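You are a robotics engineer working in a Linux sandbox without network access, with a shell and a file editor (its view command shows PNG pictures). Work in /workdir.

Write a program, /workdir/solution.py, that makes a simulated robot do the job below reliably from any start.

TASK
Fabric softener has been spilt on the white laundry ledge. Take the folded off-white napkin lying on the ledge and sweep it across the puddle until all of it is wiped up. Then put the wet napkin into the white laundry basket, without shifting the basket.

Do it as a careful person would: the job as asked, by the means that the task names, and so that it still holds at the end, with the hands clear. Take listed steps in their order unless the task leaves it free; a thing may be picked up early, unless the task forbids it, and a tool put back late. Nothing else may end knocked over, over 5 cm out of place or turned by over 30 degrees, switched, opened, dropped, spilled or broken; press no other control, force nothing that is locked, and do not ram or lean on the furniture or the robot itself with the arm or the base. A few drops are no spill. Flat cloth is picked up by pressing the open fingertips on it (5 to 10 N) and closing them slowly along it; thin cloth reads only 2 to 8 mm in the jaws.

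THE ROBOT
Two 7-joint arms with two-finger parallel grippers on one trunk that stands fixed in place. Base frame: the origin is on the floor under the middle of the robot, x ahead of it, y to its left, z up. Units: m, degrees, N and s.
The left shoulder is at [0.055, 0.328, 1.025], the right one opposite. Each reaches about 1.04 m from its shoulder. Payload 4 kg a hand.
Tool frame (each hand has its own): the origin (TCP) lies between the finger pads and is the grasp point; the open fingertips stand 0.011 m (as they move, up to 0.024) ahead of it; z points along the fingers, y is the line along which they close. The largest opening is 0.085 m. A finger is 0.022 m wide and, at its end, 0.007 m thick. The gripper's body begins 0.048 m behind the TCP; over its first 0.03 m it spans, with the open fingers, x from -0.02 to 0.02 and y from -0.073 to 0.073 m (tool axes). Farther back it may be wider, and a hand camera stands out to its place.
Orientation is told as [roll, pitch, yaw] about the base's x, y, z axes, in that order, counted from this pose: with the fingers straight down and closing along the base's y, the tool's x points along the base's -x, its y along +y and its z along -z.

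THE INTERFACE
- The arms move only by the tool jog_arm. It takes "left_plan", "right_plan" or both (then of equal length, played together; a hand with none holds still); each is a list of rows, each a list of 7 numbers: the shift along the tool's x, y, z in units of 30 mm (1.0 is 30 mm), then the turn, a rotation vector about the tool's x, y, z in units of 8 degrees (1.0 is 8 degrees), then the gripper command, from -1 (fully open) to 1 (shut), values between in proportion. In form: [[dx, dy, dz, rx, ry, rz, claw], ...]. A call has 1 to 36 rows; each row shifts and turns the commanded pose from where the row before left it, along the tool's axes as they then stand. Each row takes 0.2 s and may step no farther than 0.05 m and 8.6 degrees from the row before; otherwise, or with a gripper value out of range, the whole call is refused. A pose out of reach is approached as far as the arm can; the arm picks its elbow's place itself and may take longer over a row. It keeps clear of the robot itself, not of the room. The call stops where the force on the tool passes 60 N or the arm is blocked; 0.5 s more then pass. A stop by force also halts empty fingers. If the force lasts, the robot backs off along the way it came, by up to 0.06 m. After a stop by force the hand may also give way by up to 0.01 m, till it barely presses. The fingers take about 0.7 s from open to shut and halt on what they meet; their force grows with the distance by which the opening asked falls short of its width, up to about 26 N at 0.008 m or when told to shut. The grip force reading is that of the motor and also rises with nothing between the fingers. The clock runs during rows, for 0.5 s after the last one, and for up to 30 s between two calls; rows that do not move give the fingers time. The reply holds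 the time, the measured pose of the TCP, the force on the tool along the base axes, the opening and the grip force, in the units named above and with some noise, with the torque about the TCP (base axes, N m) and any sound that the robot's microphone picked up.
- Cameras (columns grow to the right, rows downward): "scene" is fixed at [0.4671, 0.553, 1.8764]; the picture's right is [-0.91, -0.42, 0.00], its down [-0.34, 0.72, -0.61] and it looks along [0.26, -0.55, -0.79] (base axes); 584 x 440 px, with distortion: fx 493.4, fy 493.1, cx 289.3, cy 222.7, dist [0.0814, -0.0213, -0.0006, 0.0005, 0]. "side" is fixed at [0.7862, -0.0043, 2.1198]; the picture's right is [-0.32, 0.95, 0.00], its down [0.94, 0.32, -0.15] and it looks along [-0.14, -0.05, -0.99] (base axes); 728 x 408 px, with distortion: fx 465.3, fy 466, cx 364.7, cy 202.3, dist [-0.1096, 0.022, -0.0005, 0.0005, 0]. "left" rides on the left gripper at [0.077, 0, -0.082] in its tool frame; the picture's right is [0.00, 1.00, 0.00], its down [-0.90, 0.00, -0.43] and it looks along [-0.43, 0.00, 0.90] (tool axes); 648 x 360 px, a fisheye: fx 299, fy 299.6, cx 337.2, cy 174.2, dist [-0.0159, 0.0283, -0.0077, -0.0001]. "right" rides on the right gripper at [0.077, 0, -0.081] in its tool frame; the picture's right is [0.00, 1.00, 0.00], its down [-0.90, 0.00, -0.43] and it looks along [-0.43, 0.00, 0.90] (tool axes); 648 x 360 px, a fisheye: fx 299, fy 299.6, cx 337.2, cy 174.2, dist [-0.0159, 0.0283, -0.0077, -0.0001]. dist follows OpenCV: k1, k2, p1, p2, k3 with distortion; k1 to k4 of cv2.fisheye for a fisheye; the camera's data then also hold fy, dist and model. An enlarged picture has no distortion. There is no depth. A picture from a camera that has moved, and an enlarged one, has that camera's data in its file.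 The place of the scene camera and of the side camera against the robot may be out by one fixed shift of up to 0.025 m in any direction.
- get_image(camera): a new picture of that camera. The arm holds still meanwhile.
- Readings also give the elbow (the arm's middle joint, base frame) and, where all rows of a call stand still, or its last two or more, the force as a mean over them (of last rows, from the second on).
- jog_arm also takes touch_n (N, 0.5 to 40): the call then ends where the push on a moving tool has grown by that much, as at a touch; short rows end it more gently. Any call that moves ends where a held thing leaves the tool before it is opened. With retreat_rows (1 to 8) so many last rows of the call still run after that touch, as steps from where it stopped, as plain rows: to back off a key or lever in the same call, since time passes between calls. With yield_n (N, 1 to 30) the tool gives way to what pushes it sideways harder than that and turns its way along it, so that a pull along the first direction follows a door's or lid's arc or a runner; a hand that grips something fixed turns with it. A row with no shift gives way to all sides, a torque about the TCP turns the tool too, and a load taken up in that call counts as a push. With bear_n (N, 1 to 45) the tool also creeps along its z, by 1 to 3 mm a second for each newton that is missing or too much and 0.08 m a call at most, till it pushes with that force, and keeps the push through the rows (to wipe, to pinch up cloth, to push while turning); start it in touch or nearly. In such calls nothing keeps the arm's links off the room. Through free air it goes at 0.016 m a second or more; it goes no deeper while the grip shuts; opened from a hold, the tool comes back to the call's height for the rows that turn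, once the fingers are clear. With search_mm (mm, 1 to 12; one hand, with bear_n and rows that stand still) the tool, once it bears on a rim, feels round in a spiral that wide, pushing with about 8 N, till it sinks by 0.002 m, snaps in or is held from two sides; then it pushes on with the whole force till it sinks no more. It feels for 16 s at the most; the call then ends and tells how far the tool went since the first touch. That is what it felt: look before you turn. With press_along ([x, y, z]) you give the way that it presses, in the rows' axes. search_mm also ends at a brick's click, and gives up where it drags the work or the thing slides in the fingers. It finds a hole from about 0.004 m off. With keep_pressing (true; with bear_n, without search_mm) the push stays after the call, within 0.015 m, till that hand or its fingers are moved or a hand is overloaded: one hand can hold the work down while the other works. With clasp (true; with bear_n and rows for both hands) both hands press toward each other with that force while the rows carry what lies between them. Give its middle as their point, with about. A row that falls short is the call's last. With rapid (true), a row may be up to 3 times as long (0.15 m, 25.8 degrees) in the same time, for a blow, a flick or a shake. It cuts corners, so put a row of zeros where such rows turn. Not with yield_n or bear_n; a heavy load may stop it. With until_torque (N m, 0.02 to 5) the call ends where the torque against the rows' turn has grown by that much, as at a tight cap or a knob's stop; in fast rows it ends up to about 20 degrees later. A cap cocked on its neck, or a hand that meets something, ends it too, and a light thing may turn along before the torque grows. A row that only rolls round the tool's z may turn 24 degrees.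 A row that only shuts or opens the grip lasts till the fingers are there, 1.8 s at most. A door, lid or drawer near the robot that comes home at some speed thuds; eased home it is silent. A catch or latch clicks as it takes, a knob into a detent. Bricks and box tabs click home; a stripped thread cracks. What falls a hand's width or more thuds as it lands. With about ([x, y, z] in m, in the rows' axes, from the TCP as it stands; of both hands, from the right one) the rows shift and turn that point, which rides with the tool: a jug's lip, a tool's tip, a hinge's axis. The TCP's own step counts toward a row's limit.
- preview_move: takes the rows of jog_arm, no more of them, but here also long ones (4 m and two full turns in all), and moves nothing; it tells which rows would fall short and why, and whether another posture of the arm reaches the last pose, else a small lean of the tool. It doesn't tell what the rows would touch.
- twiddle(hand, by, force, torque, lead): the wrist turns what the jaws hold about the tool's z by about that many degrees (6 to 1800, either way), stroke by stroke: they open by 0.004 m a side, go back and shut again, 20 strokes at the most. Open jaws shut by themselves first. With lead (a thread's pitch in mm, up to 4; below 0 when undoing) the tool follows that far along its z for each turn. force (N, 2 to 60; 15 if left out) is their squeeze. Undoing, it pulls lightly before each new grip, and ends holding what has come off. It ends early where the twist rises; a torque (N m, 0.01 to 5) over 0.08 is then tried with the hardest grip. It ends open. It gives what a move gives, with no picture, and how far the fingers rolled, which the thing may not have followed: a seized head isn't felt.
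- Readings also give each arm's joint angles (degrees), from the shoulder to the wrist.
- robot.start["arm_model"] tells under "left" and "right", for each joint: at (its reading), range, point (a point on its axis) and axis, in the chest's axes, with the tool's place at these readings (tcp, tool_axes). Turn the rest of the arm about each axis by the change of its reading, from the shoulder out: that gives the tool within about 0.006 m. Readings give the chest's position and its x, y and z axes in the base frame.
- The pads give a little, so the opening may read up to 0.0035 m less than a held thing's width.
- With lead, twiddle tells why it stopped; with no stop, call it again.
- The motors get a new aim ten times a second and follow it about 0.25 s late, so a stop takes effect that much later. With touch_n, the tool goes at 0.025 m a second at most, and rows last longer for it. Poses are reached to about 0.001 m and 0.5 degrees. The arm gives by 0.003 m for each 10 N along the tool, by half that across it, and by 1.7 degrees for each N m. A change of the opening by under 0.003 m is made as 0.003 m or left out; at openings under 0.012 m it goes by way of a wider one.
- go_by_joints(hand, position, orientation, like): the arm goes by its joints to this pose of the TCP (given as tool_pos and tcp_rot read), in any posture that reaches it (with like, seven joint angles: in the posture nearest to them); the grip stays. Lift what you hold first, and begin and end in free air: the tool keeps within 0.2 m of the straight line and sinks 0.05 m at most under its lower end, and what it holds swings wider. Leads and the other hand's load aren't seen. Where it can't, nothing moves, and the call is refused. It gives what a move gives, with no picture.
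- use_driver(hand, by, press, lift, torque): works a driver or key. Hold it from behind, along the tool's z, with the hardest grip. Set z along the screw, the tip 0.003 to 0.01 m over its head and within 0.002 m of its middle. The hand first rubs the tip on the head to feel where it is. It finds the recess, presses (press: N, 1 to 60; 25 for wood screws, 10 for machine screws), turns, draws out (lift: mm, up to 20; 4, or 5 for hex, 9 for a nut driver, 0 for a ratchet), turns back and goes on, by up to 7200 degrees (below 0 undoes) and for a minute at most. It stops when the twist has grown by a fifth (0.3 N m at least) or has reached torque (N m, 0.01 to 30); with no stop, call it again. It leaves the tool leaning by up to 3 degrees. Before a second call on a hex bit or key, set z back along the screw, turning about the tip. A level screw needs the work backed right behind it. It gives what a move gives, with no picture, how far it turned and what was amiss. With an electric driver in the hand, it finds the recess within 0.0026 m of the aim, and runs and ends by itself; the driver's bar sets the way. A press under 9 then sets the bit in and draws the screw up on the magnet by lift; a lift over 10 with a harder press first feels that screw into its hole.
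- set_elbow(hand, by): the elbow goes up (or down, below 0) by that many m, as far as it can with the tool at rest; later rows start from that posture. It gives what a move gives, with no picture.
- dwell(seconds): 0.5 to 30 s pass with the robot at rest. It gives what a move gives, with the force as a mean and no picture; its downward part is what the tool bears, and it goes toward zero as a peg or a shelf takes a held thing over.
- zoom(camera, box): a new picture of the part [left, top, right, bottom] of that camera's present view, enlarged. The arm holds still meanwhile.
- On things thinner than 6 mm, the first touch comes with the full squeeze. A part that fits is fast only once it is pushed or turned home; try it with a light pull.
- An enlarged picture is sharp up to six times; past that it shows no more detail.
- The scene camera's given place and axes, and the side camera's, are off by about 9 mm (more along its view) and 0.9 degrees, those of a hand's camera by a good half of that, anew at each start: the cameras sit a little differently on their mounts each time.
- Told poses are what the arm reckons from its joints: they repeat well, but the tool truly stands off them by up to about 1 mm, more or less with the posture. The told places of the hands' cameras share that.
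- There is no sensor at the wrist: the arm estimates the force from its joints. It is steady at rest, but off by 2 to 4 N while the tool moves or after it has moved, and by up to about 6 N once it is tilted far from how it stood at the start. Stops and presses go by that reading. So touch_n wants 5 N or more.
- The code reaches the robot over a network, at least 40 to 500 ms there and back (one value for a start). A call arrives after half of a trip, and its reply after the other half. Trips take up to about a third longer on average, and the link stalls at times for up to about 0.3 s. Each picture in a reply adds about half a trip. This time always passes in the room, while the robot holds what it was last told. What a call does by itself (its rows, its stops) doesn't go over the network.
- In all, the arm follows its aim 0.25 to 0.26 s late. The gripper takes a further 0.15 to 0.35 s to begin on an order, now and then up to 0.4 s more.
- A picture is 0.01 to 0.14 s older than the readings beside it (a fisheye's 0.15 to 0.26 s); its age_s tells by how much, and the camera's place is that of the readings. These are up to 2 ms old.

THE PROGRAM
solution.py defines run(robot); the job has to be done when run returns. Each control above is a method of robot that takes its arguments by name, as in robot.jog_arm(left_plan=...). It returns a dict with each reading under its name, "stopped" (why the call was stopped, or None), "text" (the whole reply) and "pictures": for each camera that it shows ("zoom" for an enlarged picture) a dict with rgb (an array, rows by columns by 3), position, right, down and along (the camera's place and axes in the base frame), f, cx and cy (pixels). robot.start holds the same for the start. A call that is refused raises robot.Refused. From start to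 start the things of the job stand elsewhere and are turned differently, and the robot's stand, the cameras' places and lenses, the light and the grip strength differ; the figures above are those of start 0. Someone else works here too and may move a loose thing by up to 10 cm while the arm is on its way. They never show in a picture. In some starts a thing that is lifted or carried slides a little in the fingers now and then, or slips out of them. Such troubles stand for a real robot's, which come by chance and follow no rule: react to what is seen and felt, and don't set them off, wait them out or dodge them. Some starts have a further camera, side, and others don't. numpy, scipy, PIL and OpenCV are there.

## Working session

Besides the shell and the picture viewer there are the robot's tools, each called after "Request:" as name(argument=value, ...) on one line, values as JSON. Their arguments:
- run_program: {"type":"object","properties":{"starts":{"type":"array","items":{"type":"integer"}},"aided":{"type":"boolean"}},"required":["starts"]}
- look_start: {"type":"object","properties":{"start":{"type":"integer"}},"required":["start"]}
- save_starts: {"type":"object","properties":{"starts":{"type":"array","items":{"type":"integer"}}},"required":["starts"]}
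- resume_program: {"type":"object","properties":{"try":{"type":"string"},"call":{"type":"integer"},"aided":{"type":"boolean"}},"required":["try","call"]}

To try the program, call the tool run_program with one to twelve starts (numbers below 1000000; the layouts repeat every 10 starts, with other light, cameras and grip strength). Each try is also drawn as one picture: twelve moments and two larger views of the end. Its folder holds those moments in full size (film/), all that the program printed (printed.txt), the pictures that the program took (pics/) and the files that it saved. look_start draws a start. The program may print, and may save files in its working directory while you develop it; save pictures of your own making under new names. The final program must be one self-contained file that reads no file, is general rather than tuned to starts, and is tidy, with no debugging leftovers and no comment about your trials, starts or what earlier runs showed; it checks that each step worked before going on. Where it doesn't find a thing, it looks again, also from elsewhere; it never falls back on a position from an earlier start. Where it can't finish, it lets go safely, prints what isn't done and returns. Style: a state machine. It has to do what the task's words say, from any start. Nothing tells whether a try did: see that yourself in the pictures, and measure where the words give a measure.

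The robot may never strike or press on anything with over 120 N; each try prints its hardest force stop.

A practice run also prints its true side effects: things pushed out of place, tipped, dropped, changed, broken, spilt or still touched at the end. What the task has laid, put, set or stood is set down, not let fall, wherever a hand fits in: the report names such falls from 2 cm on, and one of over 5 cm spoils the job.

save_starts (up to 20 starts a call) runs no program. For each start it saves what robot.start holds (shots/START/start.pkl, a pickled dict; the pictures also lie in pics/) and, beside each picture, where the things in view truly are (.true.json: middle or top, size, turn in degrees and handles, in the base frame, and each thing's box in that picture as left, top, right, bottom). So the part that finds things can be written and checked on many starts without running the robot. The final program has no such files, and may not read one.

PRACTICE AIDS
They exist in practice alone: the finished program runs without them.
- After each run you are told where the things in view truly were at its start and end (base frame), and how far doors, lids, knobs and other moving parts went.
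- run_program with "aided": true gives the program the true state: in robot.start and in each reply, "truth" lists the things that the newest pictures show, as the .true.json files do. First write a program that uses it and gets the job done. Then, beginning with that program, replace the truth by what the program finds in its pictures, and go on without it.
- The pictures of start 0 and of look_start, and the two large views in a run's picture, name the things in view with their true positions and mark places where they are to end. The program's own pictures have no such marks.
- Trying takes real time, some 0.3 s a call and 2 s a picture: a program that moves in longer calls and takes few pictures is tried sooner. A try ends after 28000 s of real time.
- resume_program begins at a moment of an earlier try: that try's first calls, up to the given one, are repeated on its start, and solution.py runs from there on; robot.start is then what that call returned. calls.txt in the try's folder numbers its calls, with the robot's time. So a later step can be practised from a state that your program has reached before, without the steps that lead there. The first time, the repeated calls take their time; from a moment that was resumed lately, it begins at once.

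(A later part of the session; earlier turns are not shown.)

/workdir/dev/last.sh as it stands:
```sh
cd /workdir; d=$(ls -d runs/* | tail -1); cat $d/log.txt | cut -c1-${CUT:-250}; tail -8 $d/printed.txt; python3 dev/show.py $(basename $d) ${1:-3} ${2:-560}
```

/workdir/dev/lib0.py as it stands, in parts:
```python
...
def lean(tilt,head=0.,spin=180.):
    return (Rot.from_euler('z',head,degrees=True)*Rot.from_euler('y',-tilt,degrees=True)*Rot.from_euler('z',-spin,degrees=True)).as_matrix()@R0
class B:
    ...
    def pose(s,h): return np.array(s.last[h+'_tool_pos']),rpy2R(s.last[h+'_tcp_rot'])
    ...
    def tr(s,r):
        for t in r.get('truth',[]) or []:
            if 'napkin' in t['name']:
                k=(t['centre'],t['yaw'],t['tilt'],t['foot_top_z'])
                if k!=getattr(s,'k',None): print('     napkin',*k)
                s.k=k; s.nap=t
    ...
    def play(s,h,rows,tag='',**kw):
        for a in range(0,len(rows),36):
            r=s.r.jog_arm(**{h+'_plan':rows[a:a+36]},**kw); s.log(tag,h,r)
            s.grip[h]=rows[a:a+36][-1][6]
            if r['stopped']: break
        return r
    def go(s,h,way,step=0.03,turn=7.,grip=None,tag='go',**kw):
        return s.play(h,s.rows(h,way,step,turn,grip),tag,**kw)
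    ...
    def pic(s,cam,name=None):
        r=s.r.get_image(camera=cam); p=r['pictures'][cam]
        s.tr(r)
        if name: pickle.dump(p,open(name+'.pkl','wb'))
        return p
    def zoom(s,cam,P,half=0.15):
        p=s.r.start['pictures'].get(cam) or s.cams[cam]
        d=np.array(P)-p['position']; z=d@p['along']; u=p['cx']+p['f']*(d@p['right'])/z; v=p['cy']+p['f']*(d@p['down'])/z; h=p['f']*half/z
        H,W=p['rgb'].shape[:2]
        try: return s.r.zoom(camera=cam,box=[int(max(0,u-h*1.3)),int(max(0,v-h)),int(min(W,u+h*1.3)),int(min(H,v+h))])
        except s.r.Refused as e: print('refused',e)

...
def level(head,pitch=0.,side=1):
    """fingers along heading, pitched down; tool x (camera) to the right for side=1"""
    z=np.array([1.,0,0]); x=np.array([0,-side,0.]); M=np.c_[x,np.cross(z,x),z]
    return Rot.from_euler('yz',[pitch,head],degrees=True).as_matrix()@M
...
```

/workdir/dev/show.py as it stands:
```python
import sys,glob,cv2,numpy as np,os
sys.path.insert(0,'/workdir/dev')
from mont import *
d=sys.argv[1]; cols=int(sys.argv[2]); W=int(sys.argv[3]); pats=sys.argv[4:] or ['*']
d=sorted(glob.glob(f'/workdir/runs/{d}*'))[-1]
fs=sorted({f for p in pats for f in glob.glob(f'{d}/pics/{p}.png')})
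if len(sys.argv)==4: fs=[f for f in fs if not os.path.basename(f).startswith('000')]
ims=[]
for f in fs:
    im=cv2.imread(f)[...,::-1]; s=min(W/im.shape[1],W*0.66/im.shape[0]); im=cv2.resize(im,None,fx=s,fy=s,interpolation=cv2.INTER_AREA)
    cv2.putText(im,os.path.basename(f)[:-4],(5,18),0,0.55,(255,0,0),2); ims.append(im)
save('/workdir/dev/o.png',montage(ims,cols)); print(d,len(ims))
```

View /workdir/dev/o.png

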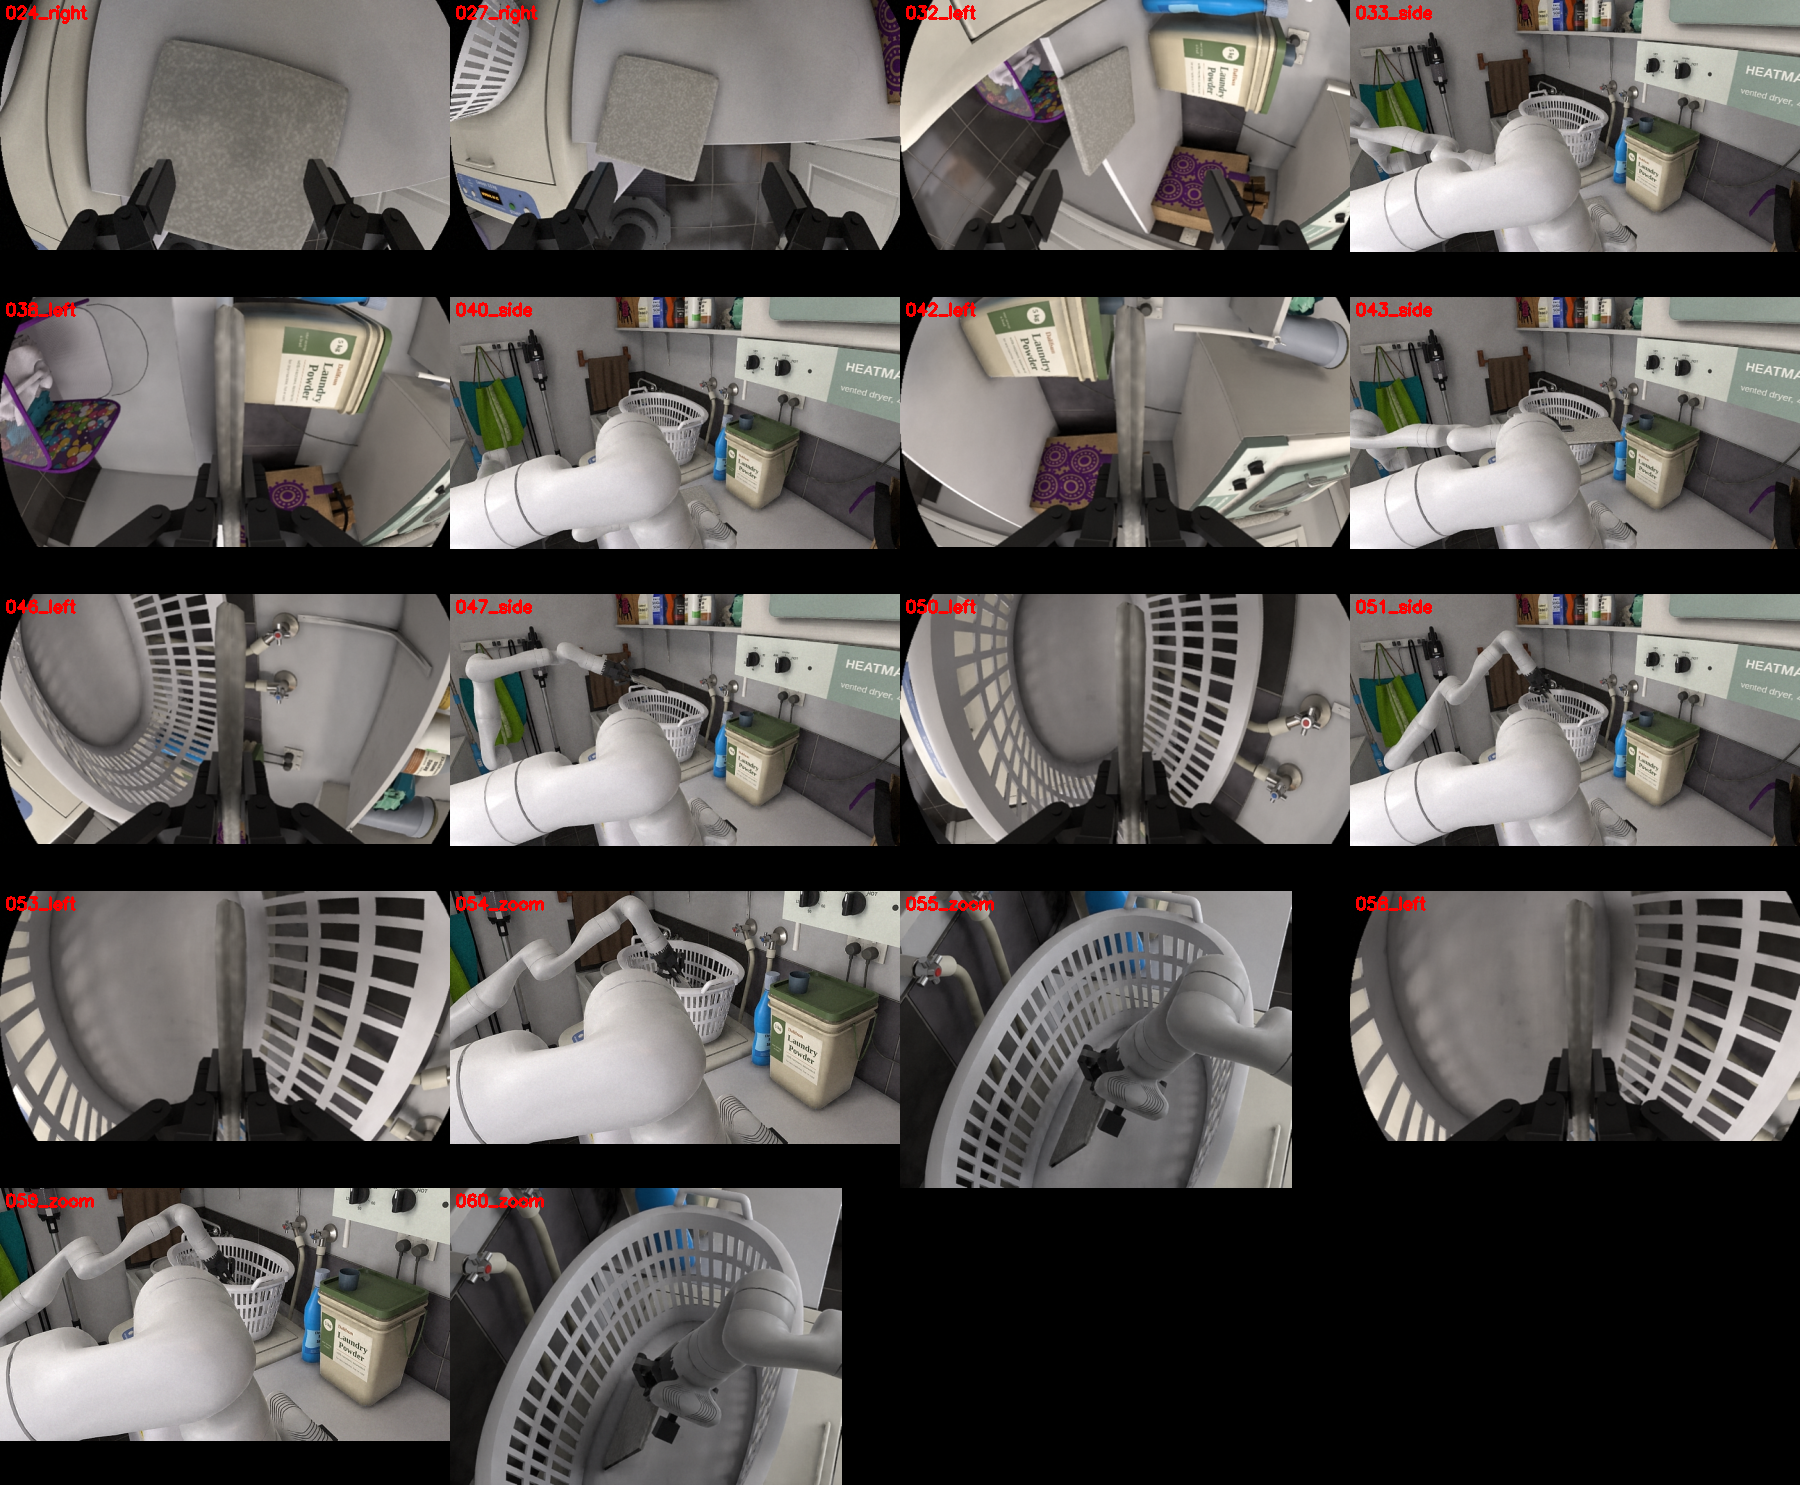

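```bash
cd /workdir; tail -5 runs/007_start10/calls.txt; cat > dev/e7.py <<'E'
def run(robot):
    b=B(robot); h='left'
    def z(cam,box): robot.zoom(camera=cam,box=box)
    def snap(): z('scene',[20,170,340,440])
    b.play(h,[[0,0,0,0,0,0,0.4]]*2,'open'); b.pic('left')
    b.play(h,[[0,0,0,0,0,0,-0.4]]*2,'open'); b.pic('left'); snap()
    p,R=b.pose(h)
    b.go(h,[(p-R[:,2]*0.04,R)],step=0.01); b.pic('left'); snap()
    b.go(h,[([0.7,0.185,1.3],level(0,45,-1))],step=0.02); b.pic('left'); snap()
E
cat dev/lib0.py dev/e7.py > solution.py
```

```text
44 79.8 s zoom
45 83.2 s jog_arm
46 83.4 s get_image
47 83.5 s zoom
48 83.7 s zoom
```

Request:
resume_program(try="007_start10", call=48, aided=true)

```text
start 10: the program ran to its end; ended at 93 s after 11 calls; force stops 0; side effects: none; picture: runs/008_start10/film.png
truly, at the start (base frame, m): folded napkin middle [0.726, -0.221, 0.907], turned -101.0 degrees; white laundry basket top [0.835, 0.185, 0.937], turned -90.0 degrees; washer program button middle [0.489, 0.331, 0.888], slid to -0.0 (shut 0.0, open 0.003); washer water level button middle [0.489, 0.276, 0.888], slid to -0.0 (shut 0.0, open 0.003); washer start button middle [0.489, 0.09, 0.888], slid to -0.0 (shut 0.0, open 0.003); washer power button middle [0.489, 0.035, 0.888], slid to -0.0 (shut 0.0, open 0.003)
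truly, at the end (base frame, m): folded napkin middle [0.845, 0.186, 0.944], turned -89.0 degrees; white laundry basket top [0.835, 0.185, 0.937], turned -90.0 degrees; laundry basket middle [0.835, 0.185, 1.065], turned -90.0 degrees; hot washing machine tap middle [1.078, 0.147, 1.255], turned to 180.0 degrees (shut 0.0, open 180.0); washing machine lid middle [0.771, 0.168, 0.911], turned to -0.0 degrees (shut 0.0, open 100.0); leather dye bottle middle [0.95, 0.176, 1.63], turned -10.0 degrees; cold washing machine tap middle [1.078, -0.011, 1.255], turned to 180.0 degrees (shut 0.0, open 180.0); folded jute bag middle [0.814, -0.871, 1.114], turned -90.0 degrees; empty dye catcher box middle [0.97, 0.319, 1.63], turned 7.0 degrees; tub of surface wipes middle [0.998, 0.132, 1.631], turned -65.0 degrees; dryer heat dial middle [0.728, -0.548, 1.486], turned to 0.0 degrees (shut -50.0, open 50.0); barrier cream bottle middle [0.96, 0.058, 1.659], turned 10.0 degrees; car sponge middle [0.983, 0.255, 1.637]
truly, parts that move: washer program button slides from 0 (shut) to 3 (open) mm: -0 at the start, -0 to -0 on the way, -0 at the end; washer water level button slides from 0 (shut) to 3 (open) mm: -0 at the start, -0 to -0 on the way, -0 at the end; washer start button slides from 0 (shut) to 3 (open) mm: -0 at the start, -0 to -0 on the way, -0 at the end; washer power button slides from 0 (shut) to 3 (open) mm: -0 at the start, -0 to -0 on the way, -0 at the end; dryer timer dial turns from 0 (shut) to 240 (open) degrees: 0 at the start, 0 to 0 on the way, 0 at the end; dryer heat dial turns from -50 (shut) to 50 (open) degrees: 0 at the start, 0 to 0 on the way, 0 at the end; washing machine lid turns from 0 (shut) to 100 (open) degrees: -0 at the start, -0 to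 -0 on the way, -0 at the end; hot washing machine tap turns from 0 (shut) to 180 (open) degrees: 180 at the start, 180 to 180 on the way, 180 at the end
```

```bash
bash /workdir/dev/last.sh 4 450
```

```text
open t 85.6 [0.8412, 0.1843, 1.0723] [29.9, -0.3, -89.8] F [1.0, 0.5, 0.1] w 0.0255 0.1 q [-159.0, -56.7, -124.8, 24.9, -46.2, 77.4, -90.1] T [0.13, 0.22, -0.1] STOP 
     napkin [0.874, 0.187, 1.009] -90.0 58 [0.936, 1.083]
     napkin [0.874, 0.187, 1.01] -90.0 58 [0.937, 1.083]
open t 87.4 [0.8412, 0.1843, 1.0724] [29.9, -0.3, -89.8] F [1.0, 0.4, 0.1] w 0.0597 0.1 q [-159.0, -56.7, -124.8, 24.9, -46.2, 77.4, -90.1] T [0.13, 0.2, -0.11] STOP 
     napkin [0.866, 0.187, 1.005] -90.0 52 [0.937, 1.074]
go t 89.2 [0.8213, 0.184, 1.1072] [30.0, -0.3, -89.8] F [2.2, 2.7, 1.3] w 0.0597 0.2 q [-157.8, -53.4, -123.6, 25.7, -45.8, 80.2, -89.9] T [-0.08, 0.52, -0.35] STOP 
     napkin [0.845, 0.186, 0.944] -89.0 0 [0.937, 0.951]
go t 92.6 [0.6994, 0.185, 1.2998] [44.9, 0.2, -90.2] F [3.1, 4.4, 0.1] w 0.0597 0.1 q [-133.2, -29.9, -110.4, 49.5, -35.3, 70.8, -84.5] T [-0.23, 0.5, -0.67] STOP 
/workdir/runs/008_start10 8
```

View /workdir/dev/o.png

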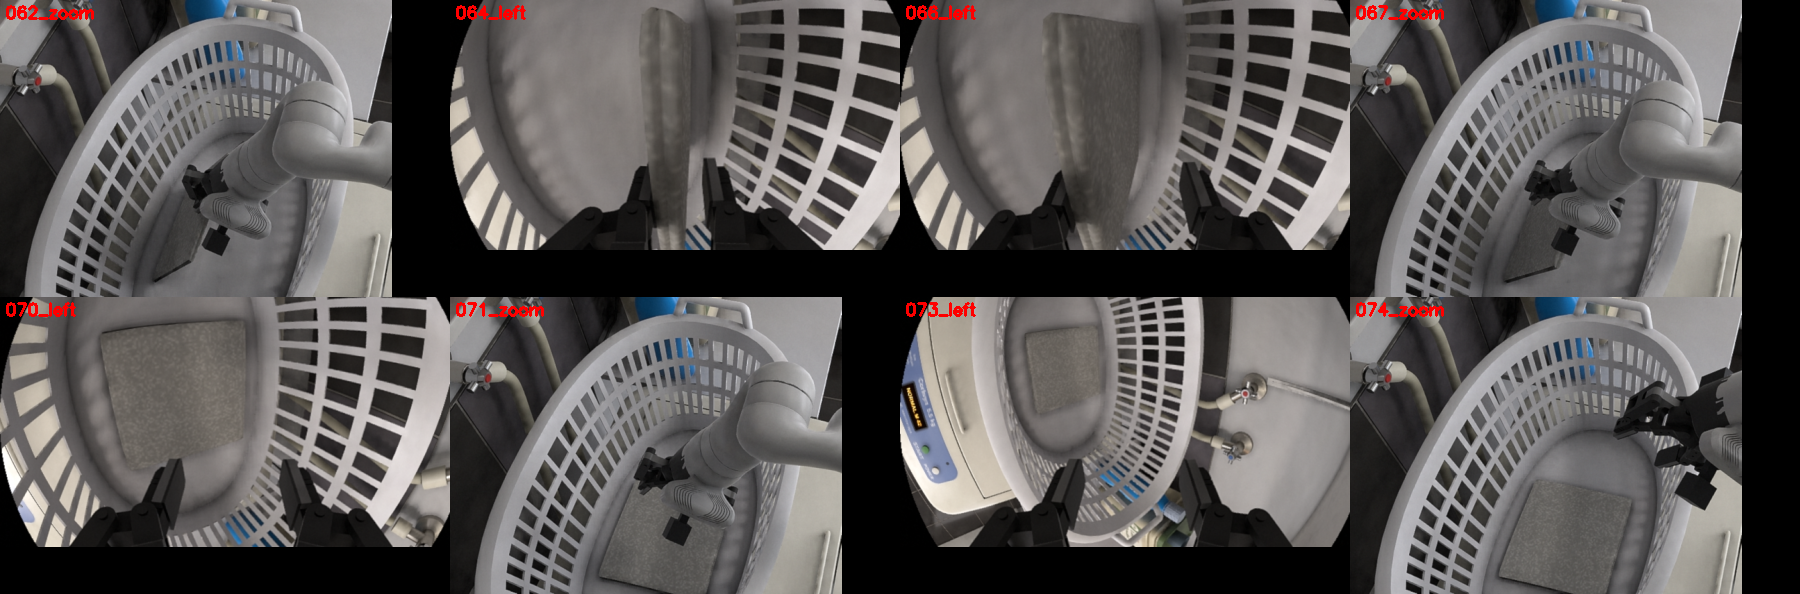

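```bash
cd /workdir; cat > dev/e8.py <<'E'
def run(robot):
    b=B(robot)
    T={t['name']:t for t in robot.start['truth']}
    n=np.array(T['folded napkin']['centre']); bk=np.array(T['white laundry basket']['top']); off=bk-[0.835,0.185,0.937]
    D={'off':off}
    def pic(h,name):
        r=robot.get_image(camera=h); D[name]=dict(r['pictures'][h],truth=r['truth'],pose=b.pose(h)); b.tr(r)
    h='right'
    b.go(h,[([0.5,-0.33,1.13],lean(12,0,90)),([0.62,-0.33,1.13],lean(28))],turn=8.5); pic(h,'first')
    b.go(h,[(off+[0.69,-0.35,1.12],lean(30))]); pic(h,'survey')
    b.go(h,[([n[0]-0.02,n[1]-0.02,1.02],lean(27))]); pic(h,'near')
    b.go(h,[([n[0],n[1]-0.02,0.96],lean(27))]); pic(h,'hover')
    b.go(h,[(off+[0.72,-0.46,1.04],lean(28))]); pic(h,'puddle')
    b.go(h,[([0.45,-0.65,1.15],lean(15))])
    h='left'
    b.go(h,[([0.48,0.3,1.25],lean(20,0,90)),([0.62,0.2,1.36],lean(55))],turn=8.5); pic(h,'bfirst')
    b.go(h,[(off+[0.70,0.185,1.34],lean(50))]); pic(h,'bsurvey')
    b.go(h,[(off+[0.68,0.10,1.32],level(-15,35,1))]); pic(h,'bcarry1')
    b.go(h,[(off+[0.76,0.22,1.26],level(-15,48,1))]); pic(h,'bcarry2')
    pickle.dump(D,open('data.pkl','wb'))
E
cat dev/lib0.py dev/e8.py > solution.py
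```

```text
(no output)
```

Request:
run_program(starts=[20,21,22,23,24,25,26,27,28,29], aided=true)

```text
start 20: the program ran to its end; ended at 31 s after 19 calls; force stops 0; side effects: folded napkin was laid on the spill, not wiped over it; picture: runs/009_start20/film.png
truly, at the start (base frame, m): folded napkin middle [0.726, -0.221, 0.907], turned -101.0 degrees; white laundry basket top [0.835, 0.185, 0.937], turned -90.0 degrees; washer program button middle [0.489, 0.331, 0.888], slid to -0.0 (shut 0.0, open 0.003); washer water level button middle [0.489, 0.276, 0.888], slid to -0.0 (shut 0.0, open 0.003); washer start button middle [0.489, 0.09, 0.888], slid to -0.0 (shut 0.0, open 0.003); washer power button middle [0.489, 0.035, 0.888], slid to -0.0 (shut 0.0, open 0.003)
truly, at the end (base frame, m): folded napkin middle [0.789, -0.27, 0.907], turned -101.0 degrees; white laundry basket top [0.835, 0.185, 0.937], turned -90.0 degrees; laundry basket middle [0.835, 0.185, 1.065], turned -90.0 degrees; hot washing machine tap middle [1.078, 0.147, 1.255], turned to 180.0 degrees (shut 0.0, open 180.0); washing machine lid middle [0.771, 0.168, 0.911], turned to -0.0 degrees (shut 0.0, open 100.0); cold washing machine tap middle [1.078, -0.011, 1.255], turned to 180.0 degrees (shut 0.0, open 180.0); leather dye bottle middle [0.95, 0.176, 1.63], turned -10.0 degrees; right switch on the ledge power point middle [0.7, -0.983, 1.099], turned to -10.0 degrees (shut -10.0, open 10.0); empty dye catcher box middle [0.97, 0.319, 1.63], turned 7.0 degrees; folded jute bag middle [0.814, -0.871, 1.114], turned -90.0 degrees; car sponge middle [0.983, 0.255, 1.637]; tub of surface wipes middle [0.998, 0.132, 1.631], turned -65.0 degrees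; lid middle [0.965, -0.172, 1.184], turned -10.0 degrees; dryer heat dial middle [0.728, -0.548, 1.486], turned to 0.0 degrees (shut -50.0, open 50.0)
truly, parts that move: washer program button slides from 0 (shut) to 3 (open) mm: -0 at the start, -0 to -0 on the way, -0 at the end; washer water level button slides from 0 (shut) to 3 (open) mm: -0 at the start, -0 to -0 on the way, -0 at the end; washer start button slides from 0 (shut) to 3 (open) mm: -0 at the start, -0 to -0 on the way, -0 at the end; washer power button slides from 0 (shut) to 3 (open) mm: -0 at the start, -0 to -0 on the way, -0 at the end; dryer timer dial turns from 0 (shut) to 240 (open) degrees: 0 at the start, 0 to 0 on the way, 0 at the end; dryer heat dial turns from -50 (shut) to 50 (open) degrees: 0 at the start, 0 to 0 on the way, 0 at the end; washing machine lid turns from 0 (shut) to 100 (open) degrees: -0 at the start, -0 to -0 on the way, -0 at the end; right switch on the ledge power point turns from -10 (shut) to 10 (open) degrees: -10 at the start, -10 to -10 on the way, -10 at the end

start 21: the program ran to its end; ended at 26 s after 19 calls; force stops 0; side effects: folded napkin was laid on the spill, not wiped over it; picture: runs/009_start21/film.png
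truly, at the start (base frame, m): folded napkin middle [0.741, -0.206, 0.907], turned -5.0 degrees; white laundry basket top [0.835, 0.235, 0.937], turned -90.0 degrees; washer water level button middle [0.489, 0.326, 0.888], slid to -0.0 (shut 0.0, open 0.003); washer program button middle [0.489, 0.381, 0.888], slid to -0.0 (shut 0.0, open 0.003); washer start button middle [0.489, 0.14, 0.888], slid to -0.0 (shut 0.0, open 0.003); washer power button middle [0.489, 0.085, 0.888], slid to -0.0 (shut 0.0, open 0.003)
truly, at the end (base frame, m): folded napkin middle [0.741, -0.206, 0.907], turned -5.0 degrees; white laundry basket top [0.835, 0.235, 0.937], turned -90.0 degrees; laundry basket middle [0.835, 0.235, 1.065], turned -90.0 degrees; hot washing machine tap middle [1.078, 0.197, 1.255], turned to 180.0 degrees (shut 0.0, open 180.0); washing machine lid middle [0.771, 0.218, 0.911], turned to -0.0 degrees (shut 0.0, open 100.0); cold washing machine tap middle [1.078, 0.039, 1.255], turned to 180.0 degrees (shut 0.0, open 180.0); leather dye bottle middle [0.95, 0.226, 1.63], turned -10.0 degrees; folded jute bag middle [0.814, -0.821, 1.114], turned -90.0 degrees; empty dye catcher box middle [0.97, 0.369, 1.63], turned 7.0 degrees; car sponge middle [0.983, 0.305, 1.637]; tub of surface wipes middle [0.998, 0.182, 1.631], turned -65.0 degrees; lid middle [0.965, -0.122, 1.184], turned -10.0 degrees
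truly, parts that move: washer water level button slides from 0 (shut) to 3 (open) mm: -0 at the start, -0 to -0 on the way, -0 at the end; washer program button slides from 0 (shut) to 3 (open) mm: -0 at the start, -0 to -0 on the way, -0 at the end; washer start button slides from 0 (shut) to 3 (open) mm: -0 at the start, -0 to -0 on the way, -0 at the end; washer power button slides from 0 (shut) to 3 (open) mm: -0 at the start, -0 to -0 on the way, -0 at the end; dryer timer dial turns from 0 (shut) to 240 (open) degrees: 0 at the start, 0 to 0 on the way, 0 at the end; dryer heat dial turns from -50 (shut) to 50 (open) degrees: 0 at the start, 0 to 0 on the way, 0 at the end; washing machine lid turns from 0 (shut) to 100 (open) degrees: -0 at the start, -0 to -0 on the way, -0 at the end; back door turns from 0 (shut) to 100 (open) degrees: 0 at the start, 0 to 0 on the way, 0 at the end

start 22: the program ran to its end; ended at 29 s after 19 calls; force stops 0; side effects: folded napkin was laid on the spill, not wiped over it; picture: runs/009_start22/film.png
truly, at the start (base frame, m): folded napkin middle [0.783, -0.319, 0.907], turned 83.0 degrees; white laundry basket top [0.835, 0.135, 0.937], turned -90.0 degrees; washer program button middle [0.489, 0.281, 0.888], slid to -0.0 (shut 0.0, open 0.003); washer water level button middle [0.489, 0.226, 0.888], slid to -0.0 (shut 0.0, open 0.003); washer start button middle [0.489, 0.04, 0.888], slid to -0.0 (shut 0.0, open 0.003); washer power button middle [0.489, -0.015, 0.888], slid to -0.0 (shut 0.0, open 0.003)
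truly, at the end (base frame, m): folded napkin middle [0.811, -0.264, 0.907], turned 83.0 degrees; white laundry basket top [0.835, 0.135, 0.937], turned -90.0 degrees; laundry basket middle [0.835, 0.135, 1.065], turned -90.0 degrees; hot washing machine tap middle [1.078, 0.097, 1.255], turned to 180.0 degrees (shut 0.0, open 180.0); washing machine lid middle [0.771, 0.118, 0.911], turned to -0.0 degrees (shut 0.0, open 100.0); cold washing machine tap middle [1.078, -0.061, 1.255], turned to 180.0 degrees (shut 0.0, open 180.0); leather dye bottle middle [0.95, 0.126, 1.63], turned -10.0 degrees; empty dye catcher box middle [0.97, 0.269, 1.63], turned 7.0 degrees; dryer heat dial middle [0.728, -0.598, 1.486], turned to 0.0 degrees (shut -50.0, open 50.0); car sponge middle [0.983, 0.205, 1.637]; tub of surface wipes middle [0.998, 0.082, 1.631], turned -65.0 degrees; lid middle [0.965, -0.222, 1.184], turned -10.0 degrees
truly, parts that move: washer program button slides from 0 (shut) to 3 (open) mm: -0 at the start, -0 to -0 on the way, -0 at the end; washer water level button slides from 0 (shut) to 3 (open) mm: -0 at the start, -0 to -0 on the way, -0 at the end; washer start button slides from 0 (shut) to 3 (open) mm: -0 at the start, -0 to -0 on the way, -0 at the end; washer power button slides from 0 (shut) to 3 (open) mm: -0 at the start, -0 to -0 on the way, -0 at the end; dryer timer dial turns from 0 (shut) to 240 (open) degrees: 0 at the start, 0 to 0 on the way, 0 at the end; dryer heat dial turns from -50 (shut) to 50 (open) degrees: 0 at the start, 0 to 0 on the way, 0 at the end; hot washing machine tap turns from 0 (shut) to 180 (open) degrees: 180 at the start, 180 to 180 on the way, 180 at the end; cold washing machine tap turns from 0 (shut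) to 180 (open) degrees: 180 at the start, 180 to 180 on the way, 180 at the end

start 23: the program ran to its end; ended at 28 s after 19 calls; force stops 0; side effects: folded napkin was laid on the spill, not wiped over it; picture: runs/009_start23/film.png
truly, at the start (base frame, m): folded napkin middle [0.752, -0.303, 0.907], turned -25.0 degrees; white laundry basket top [0.835, 0.135, 0.937], turned -90.0 degrees; washer program button middle [0.489, 0.281, 0.888], slid to -0.0 (shut 0.0, open 0.003); washer water level button middle [0.489, 0.226, 0.888], slid to -0.0 (shut 0.0, open 0.003); washer start button middle [0.489, 0.04, 0.888], slid to -0.0 (shut 0.0, open 0.003); washer power button middle [0.489, -0.015, 0.888], slid to -0.0 (shut 0.0, open 0.003)
truly, at the end (base frame, m): folded napkin middle [0.752, -0.303, 0.907], turned -25.0 degrees; white laundry basket top [0.835, 0.135, 0.937], turned -90.0 degrees; laundry basket middle [0.835, 0.135, 1.065], turned -90.0 degrees; hot washing machine tap middle [1.078, 0.097, 1.255], turned to 180.0 degrees (shut 0.0, open 180.0); washing machine lid middle [0.771, 0.118, 0.911], turned to -0.0 degrees (shut 0.0, open 100.0); cold washing machine tap middle [1.078, -0.061, 1.255], turned to 180.0 degrees (shut 0.0, open 180.0); leather dye bottle middle [0.95, 0.126, 1.63], turned -10.0 degrees; empty dye catcher box middle [0.97, 0.269, 1.63], turned 7.0 degrees; dryer heat dial middle [0.728, -0.598, 1.486], turned to 0.0 degrees (shut -50.0, open 50.0); car sponge middle [0.983, 0.205, 1.637]; tub of surface wipes middle [0.998, 0.082, 1.631], turned -65.0 degrees; lid middle [0.965, -0.222, 1.184], turned -10.0 degrees
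truly, parts that move: washer program button slides from 0 (shut) to 3 (open) mm: -0 at the start, -0 to -0 on the way, -0 at the end; washer water level button slides from 0 (shut) to 3 (open) mm: -0 at the start, -0 to -0 on the way, -0 at the end; washer start button slides from 0 (shut) to 3 (open) mm: -0 at the start, -0 to -0 on the way, -0 at the end; washer power button slides from 0 (shut) to 3 (open) mm: -0 at the start, -0 to -0 on the way, -0 at the end; dryer timer dial turns from 0 (shut) to 240 (open) degrees: 0 at the start, 0 to 0 on the way, 0 at the end; dryer heat dial turns from -50 (shut) to 50 (open) degrees: 0 at the start, 0 to 0 on the way, 0 at the end; washing machine lid turns from 0 (shut) to 100 (open) degrees: -0 at the start, -0 to -0 on the way, -0 at the end; hot washing machine tap turns from 0 (shut) to 180 (open) degrees: 180 at the start, 180 to 180 on the way, 180 at the end

start 24: the program ran to its end; ended at 27 s after 19 calls; force stops 0; side effects: folded napkin was laid on the spill, not wiped over it; picture: runs/009_start24/film.png
truly, at the start (base frame, m): folded napkin middle [0.757, -0.254, 0.907], turned 84.0 degrees; white laundry basket top [0.835, 0.185, 0.937], turned -90.0 degrees; washer program button middle [0.489, 0.331, 0.888], slid to -0.0 (shut 0.0, open 0.003); washer water level button middle [0.489, 0.276, 0.888], slid to -0.0 (shut 0.0, open 0.003); washer start button middle [0.489, 0.09, 0.888], slid to -0.0 (shut 0.0, open 0.003); washer power button middle [0.489, 0.035, 0.888], slid to -0.0 (shut 0.0, open 0.003)
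truly, at the end (base frame, m): folded napkin middle [0.757, -0.254, 0.907], turned 84.0 degrees; white laundry basket top [0.835, 0.185, 0.937], turned -90.0 degrees; laundry basket middle [0.835, 0.185, 1.065], turned -90.0 degrees; hot washing machine tap middle [1.078, 0.147, 1.255], turned to 180.0 degrees (shut 0.0, open 180.0); washing machine lid middle [0.771, 0.168, 0.911], turned to -0.0 degrees (shut 0.0, open 100.0); cold washing machine tap middle [1.078, -0.011, 1.255], turned to 180.0 degrees (shut 0.0, open 180.0); leather dye bottle middle [0.95, 0.176, 1.63], turned -10.0 degrees; right switch on the ledge power point middle [0.7, -0.983, 1.099], turned to -10.0 degrees (shut -10.0, open 10.0); empty dye catcher box middle [0.97, 0.319, 1.63], turned 7.0 degrees; folded jute bag middle [0.814, -0.871, 1.114], turned -90.0 degrees; car sponge middle [0.983, 0.255, 1.637]; tub of surface wipes middle [0.998, 0.132, 1.631], turned -65.0 degrees; dryer heat dial middle [0.728, -0.548, 1.486], turned to 0.0 degrees (shut -50.0, open 50.0); lid middle [0.965, -0.172, 1.184], turned -10.0 degrees
truly, parts that move: washer program button slides from 0 (shut) to 3 (open) mm: -0 at the start, -0 to -0 on the way, -0 at the end; washer water level button slides from 0 (shut) to 3 (open) mm: -0 at the start, -0 to -0 on the way, -0 at the end; washer start button slides from 0 (shut) to 3 (open) mm: -0 at the start, -0 to -0 on the way, -0 at the end; washer power button slides from 0 (shut) to 3 (open) mm: -0 at the start, -0 to -0 on the way, -0 at the end; dryer timer dial turns from 0 (shut) to 240 (open) degrees: 0 at the start, 0 to 0 on the way, 0 at the end; dryer heat dial turns from -50 (shut) to 50 (open) degrees: 0 at the start, 0 to 0 on the way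, 0 at the end; washing machine lid turns from 0 (shut) to 100 (open) degrees: -0 at the start, -0 to -0 on the way, -0 at the end; right switch on the ledge power point turns from -10 (shut) to 10 (open) degrees: -10 at the start, -10 to -10 on the way, -10 at the end

start 25: the program ran to its end; ended at 29 s after 19 calls; force stops 0; side effects: folded napkin was laid on the spill, not wiped over it; picture: runs/009_start25/film.png
truly, at the start (base frame, m): folded napkin middle [0.848, -0.259, 0.907], turned -94.0 degrees; white laundry basket top [0.885, 0.135, 0.937], turned -90.0 degrees; washer program button middle [0.539, 0.281, 0.888], slid to -0.0 (shut 0.0, open 0.003); washer water level button middle [0.539, 0.226, 0.888], slid to -0.0 (shut 0.0, open 0.003); washer start button middle [0.539, 0.04, 0.888], slid to -0.0 (shut 0.0, open 0.003); washer power button middle [0.539, -0.015, 0.888], slid to -0.0 (shut 0.0, open 0.003)
truly, at the end (base frame, m): folded napkin middle [0.848, -0.259, 0.907], turned -94.0 degrees; white laundry basket top [0.885, 0.135, 0.937], turned -90.0 degrees; laundry basket middle [0.885, 0.135, 1.065], turned -90.0 degrees; hot washing machine tap middle [1.128, 0.097, 1.255], turned to 180.0 degrees (shut 0.0, open 180.0); washing machine lid middle [0.821, 0.118, 0.911], turned to -0.0 degrees (shut 0.0, open 100.0); cold washing machine tap middle [1.128, -0.061, 1.255], turned to 180.0 degrees (shut 0.0, open 180.0); leather dye bottle middle [1.0, 0.126, 1.63], turned -10.0 degrees; empty dye catcher box middle [1.02, 0.269, 1.63], turned 7.0 degrees; car sponge middle [1.033, 0.205, 1.637]; tub of surface wipes middle [1.048, 0.082, 1.631], turned -65.0 degrees; lid middle [1.015,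 -0.222, 1.184], turned -10.0 degrees
truly, parts that move: washer program button slides from 0 (shut) to 3 (open) mm: -0 at the start, -0 to -0 on the way, -0 at the end; washer water level button slides from 0 (shut) to 3 (open) mm: -0 at the start, -0 to -0 on the way, -0 at the end; washer start button slides from 0 (shut) to 3 (open) mm: -0 at the start, -0 to -0 on the way, -0 at the end; washer power button slides from 0 (shut) to 3 (open) mm: -0 at the start, -0 to -0 on the way, -0 at the end; dryer timer dial turns from 0 (shut) to 240 (open) degrees: 0 at the start, 0 to 0 on the way, 0 at the end; dryer heat dial turns from -50 (shut) to 50 (open) degrees: 0 at the start, 0 to 0 on the way, 0 at the end; washing machine lid turns from 0 (shut) to 100 (open) degrees: -0 at the start, -0 to -0 on the way, -0 at the end; hot washing machine tap turns from 0 (shut) to 180 (open) degrees: 180 at the start, 180 to 180 on the way, 180 at the end

start 26: the program ran to its end; ended at 32 s after 19 calls; force stops 0; side effects: folded napkin was laid on the spill, not wiped over it; picture: runs/009_start26/film.png
truly, at the start (base frame, m): folded napkin middle [0.783, -0.203, 0.907], turned -180.0 degrees; white laundry basket top [0.835, 0.185, 0.937], turned -90.0 degrees; washer program button middle [0.489, 0.331, 0.888], slid to -0.0 (shut 0.0, open 0.003); washer water level button middle [0.489, 0.276, 0.888], slid to -0.0 (shut 0.0, open 0.003); washer start button middle [0.489, 0.09, 0.888], slid to -0.0 (shut 0.0, open 0.003); washer power button middle [0.489, 0.035, 0.888], slid to -0.0 (shut 0.0, open 0.003)
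truly, at the end (base frame, m): folded napkin middle [0.783, -0.203, 0.907], turned -180.0 degrees; white laundry basket top [0.835, 0.185, 0.937], turned -90.0 degrees; laundry basket middle [0.835, 0.185, 1.065], turned -90.0 degrees; hot washing machine tap middle [1.078, 0.147, 1.255], turned to 180.0 degrees (shut 0.0, open 180.0); washing machine lid middle [0.771, 0.168, 0.911], turned to -0.0 degrees (shut 0.0, open 100.0); cold washing machine tap middle [1.078, -0.011, 1.255], turned to 180.0 degrees (shut 0.0, open 180.0); leather dye bottle middle [0.95, 0.176, 1.63], turned -10.0 degrees; right switch on the ledge power point middle [0.7, -0.983, 1.099], turned to -10.0 degrees (shut -10.0, open 10.0); empty dye catcher box middle [0.97, 0.319, 1.63], turned 7.0 degrees; folded jute bag middle [0.814, -0.871, 1.114], turned -90.0 degrees; car sponge middle [0.983, 0.255, 1.637]; tub of surface wipes middle [0.998, 0.132, 1.631], turned -65.0 degrees; dryer heat dial middle [0.728, -0.548, 1.486], turned to 0.0 degrees (shut -50.0, open 50.0); lid middle [0.965, -0.172, 1.184], turned -10.0 degrees
truly, parts that move: washer program button slides from 0 (shut) to 3 (open) mm: -0 at the start, -0 to -0 on the way, -0 at the end; washer water level button slides from 0 (shut) to 3 (open) mm: -0 at the start, -0 to -0 on the way, -0 at the end; washer start button slides from 0 (shut) to 3 (open) mm: -0 at the start, -0 to -0 on the way, -0 at the end; washer power button slides from 0 (shut) to 3 (open) mm: -0 at the start, -0 to -0 on the way, -0 at the end; dryer timer dial turns from 0 (shut) to 240 (open) degrees: 0 at the start, 0 to 0 on the way, 0 at the end; dryer heat dial turns from -50 (shut) to 50 (open) degrees: 0 at the start, 0 to 0 on the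 way, 0 at the end; washing machine lid turns from 0 (shut) to 100 (open) degrees: -0 at the start, -0 to -0 on the way, -0 at the end; right switch on the ledge power point turns from -10 (shut) to 10 (open) degrees: -10 at the start, -10 to -10 on the way, -10 at the end

start 27: the program ran to its end; ended at 28 s after 19 calls; force stops 0; side effects: folded napkin was laid on the spill, not wiped over it; picture: runs/009_start27/film.png
truly, at the start (base frame, m): folded napkin middle [0.794, -0.194, 0.907], turned -179.0 degrees; white laundry basket top [0.835, 0.285, 0.937], turned -90.0 degrees; washer water level button middle [0.489, 0.376, 0.888], slid to -0.0 (shut 0.0, open 0.003); washer program button middle [0.489, 0.431, 0.888], slid to -0.0 (shut 0.0, open 0.003); washer start button middle [0.489, 0.19, 0.888], slid to -0.0 (shut 0.0, open 0.003); washer power button middle [0.489, 0.135, 0.888], slid to -0.0 (shut 0.0, open 0.003)
truly, at the end (base frame, m): folded napkin middle [0.794, -0.194, 0.907], turned -179.0 degrees; white laundry basket top [0.835, 0.285, 0.937], turned -90.0 degrees; laundry basket middle [0.835, 0.285, 1.065], turned -90.0 degrees; hot washing machine tap middle [1.078, 0.247, 1.255], turned to 180.0 degrees (shut 0.0, open 180.0); right switch on the ledge power point middle [0.7, -0.883, 1.099], turned to -10.0 degrees (shut -10.0, open 10.0); washing machine lid middle [0.771, 0.268, 0.911], turned to -0.0 degrees (shut 0.0, open 100.0); folded jute bag middle [0.814, -0.771, 1.114], turned -90.0 degrees; cold washing machine tap middle [1.078, 0.089, 1.255], turned to 180.0 degrees (shut 0.0, open 180.0); leather dye bottle middle [0.95, 0.276, 1.63], turned -10.0 degrees; back door middle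 [0.175, -0.924, 0.999], turned to 0.0 degrees (shut 0.0, open 100.0); empty dye catcher box middle [0.97, 0.419, 1.63], turned 7.0 degrees; car sponge middle [0.983, 0.355, 1.637]; tub of surface wipes middle [0.998, 0.232, 1.631], turned -65.0 degrees; lid middle [0.965, -0.072, 1.184], turned -10.0 degrees; folded jute bag middle [0.874, -0.771, 1.121], turned -90.0 degrees
truly, parts that move: washer water level button slides from 0 (shut) to 3 (open) mm: -0 at the start, -0 to -0 on the way, -0 at the end; washer program button slides from 0 (shut) to 3 (open) mm: -0 at the start, -0 to -0 on the way, -0 at the end; washer start button slides from 0 (shut) to 3 (open) mm: -0 at the start, -0 to -0 on the way, -0 at the end; washer power button slides from 0 (shut) to 3 (open) mm: -0 at the start, -0 to -0 on the way, -0 at the end; dryer timer dial turns from 0 (shut) to 240 (open) degrees: 0 at the start, 0 to 0 on the way, 0 at the end; dryer heat dial turns from -50 (shut) to 50 (open) degrees: 0 at the start, 0 to 0 on the way, 0 at the end; back door turns from 0 (shut) to 100 (open) degrees: 0 at the start, 0 to 0 on the way, 0 at the end; washing machine lid turns from 0 (shut) to 100 (open) degrees: -0 at the start, -0 to -0 on the way, -0 at the end

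start 28: the program ran to its end; ended at 30 s after 19 calls; force stops 0; side effects: folded napkin was laid on the spill, not wiped over it; picture: runs/009_start28/film.png
truly, at the start (base frame, m): folded napkin middle [0.784, -0.204, 0.907], turned 164.0 degrees; white laundry basket top [0.885, 0.235, 0.937], turned -90.0 degrees; washer water level button middle [0.539, 0.326, 0.888], slid to -0.0 (shut 0.0, open 0.003); washer program button middle [0.539, 0.381, 0.888], slid to -0.0 (shut 0.0, open 0.003); washer start button middle [0.539, 0.14, 0.888], slid to -0.0 (shut 0.0, open 0.003); washer power button middle [0.539, 0.085, 0.888], slid to -0.0 (shut 0.0, open 0.003)
truly, at the end (base frame, m): folded napkin middle [0.784, -0.204, 0.907], turned 164.0 degrees; white laundry basket top [0.885, 0.235, 0.937], turned -90.0 degrees; laundry basket middle [0.885, 0.235, 1.065], turned -90.0 degrees; hot washing machine tap middle [1.128, 0.197, 1.255], turned to 180.0 degrees (shut 0.0, open 180.0); washing machine lid middle [0.821, 0.218, 0.911], turned to -0.0 degrees (shut 0.0, open 100.0); cold washing machine tap middle [1.128, 0.039, 1.255], turned to 180.0 degrees (shut 0.0, open 180.0); leather dye bottle middle [1.0, 0.226, 1.63], turned -10.0 degrees; right switch on the ledge power point middle [0.75, -0.933, 1.099], turned to -10.0 degrees (shut -10.0, open 10.0); back door middle [0.225, -0.974, 0.999], turned to 0.0 degrees (shut 0.0, open 100.0); empty dye catcher box middle [1.02, 0.369, 1.63], turned 7.0 degrees; car sponge middle [1.033, 0.305, 1.637]; tub of surface wipes middle [1.048, 0.182, 1.631], turned -65.0 degrees; lid middle [1.015, -0.122, 1.184], turned -10.0 degrees
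truly, parts that move: washer water level button slides from 0 (shut) to 3 (open) mm: -0 at the start, -0 to -0 on the way, -0 at the end; washer program button slides from 0 (shut) to 3 (open) mm: -0 at the start, -0 to -0 on the way, -0 at the end; washer start button slides from 0 (shut) to 3 (open) mm: -0 at the start, -0 to -0 on the way, -0 at the end; washer power button slides from 0 (shut) to 3 (open) mm: -0 at the start, -0 to -0 on the way, -0 at the end; dryer timer dial turns from 0 (shut) to 240 (open) degrees: 0 at the start, 0 to 0 on the way, 0 at the end; washing machine lid turns from 0 (shut) to 100 (open) degrees: -0 at the start, -0 to -0 on the way, -0 at the end; right switch on the ledge power point turns from -10 (shut) to 10 (open) degrees: -10 at the start, -10 to -10 on the way, -10 at the end; back door turns from 0 (shut) to 100 (open) degrees: 0 at the start, 0 to 0 on the way, 0 at the end

start 29: the program ran to its end; ended at 29 s after 19 calls; force stops 0; side effects: folded napkin was laid on the spill, not wiped over it; picture: runs/009_start29/film.png
truly, at the start (base frame, m): folded napkin middle [0.787, -0.237, 0.907], turned -28.0 degrees; white laundry basket top [0.885, 0.185, 0.937], turned -90.0 degrees; washer program button middle [0.539, 0.331, 0.888], slid to -0.0 (shut 0.0, open 0.003); washer water level button middle [0.539, 0.276, 0.888], slid to -0.0 (shut 0.0, open 0.003); washer start button middle [0.539, 0.09, 0.888], slid to -0.0 (shut 0.0, open 0.003); washer power button middle [0.539, 0.035, 0.888], slid to -0.0 (shut 0.0, open 0.003)
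truly, at the end (base frame, m): folded napkin middle [0.787, -0.237, 0.907], turned -28.0 degrees; white laundry basket top [0.885, 0.185, 0.937], turned -90.0 degrees; laundry basket middle [0.885, 0.185, 1.065], turned -90.0 degrees; hot washing machine tap middle [1.128, 0.147, 1.255], turned to 180.0 degrees (shut 0.0, open 180.0); washing machine lid middle [0.821, 0.168, 0.911], turned to -0.0 degrees (shut 0.0, open 100.0); cold washing machine tap middle [1.128, -0.011, 1.255], turned to 180.0 degrees (shut 0.0, open 180.0); leather dye bottle middle [1.0, 0.176, 1.63], turned -10.0 degrees; empty dye catcher box middle [1.02, 0.319, 1.63], turned 7.0 degrees; car sponge middle [1.033, 0.255, 1.637]; tub of surface wipes middle [1.048, 0.132, 1.631], turned -65.0 degrees; lid middle [1.015, -0.172, 1.184], turned -10.0 degrees
truly, parts that move: washer program button slides from 0 (shut) to 3 (open) mm: -0 at the start, -0 to -0 on the way, -0 at the end; washer water level button slides from 0 (shut) to 3 (open) mm: -0 at the start, -0 to -0 on the way, -0 at the end; washer start button slides from 0 (shut) to 3 (open) mm: -0 at the start, -0 to -0 on the way, -0 at the end; washer power button slides from 0 (shut) to 3 (open) mm: -0 at the start, -0 to -0 on the way, -0 at the end; dryer timer dial turns from 0 (shut) to 240 (open) degrees: 0 at the start, 0 to 0 on the way, 0 at the end; dryer heat dial turns from -50 (shut) to 50 (open) degrees: 0 at the start, 0 to 0 on the way, 0 at the end; washing machine lid turns from 0 (shut) to 100 (open) degrees: -0 at the start, -0 to -0 on the way, -0 at the end; hot washing machine tap turns from 0 (shut) to 180 (open) degrees: 180 at the start, 180 to 180 on the way, 180 at the end
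```

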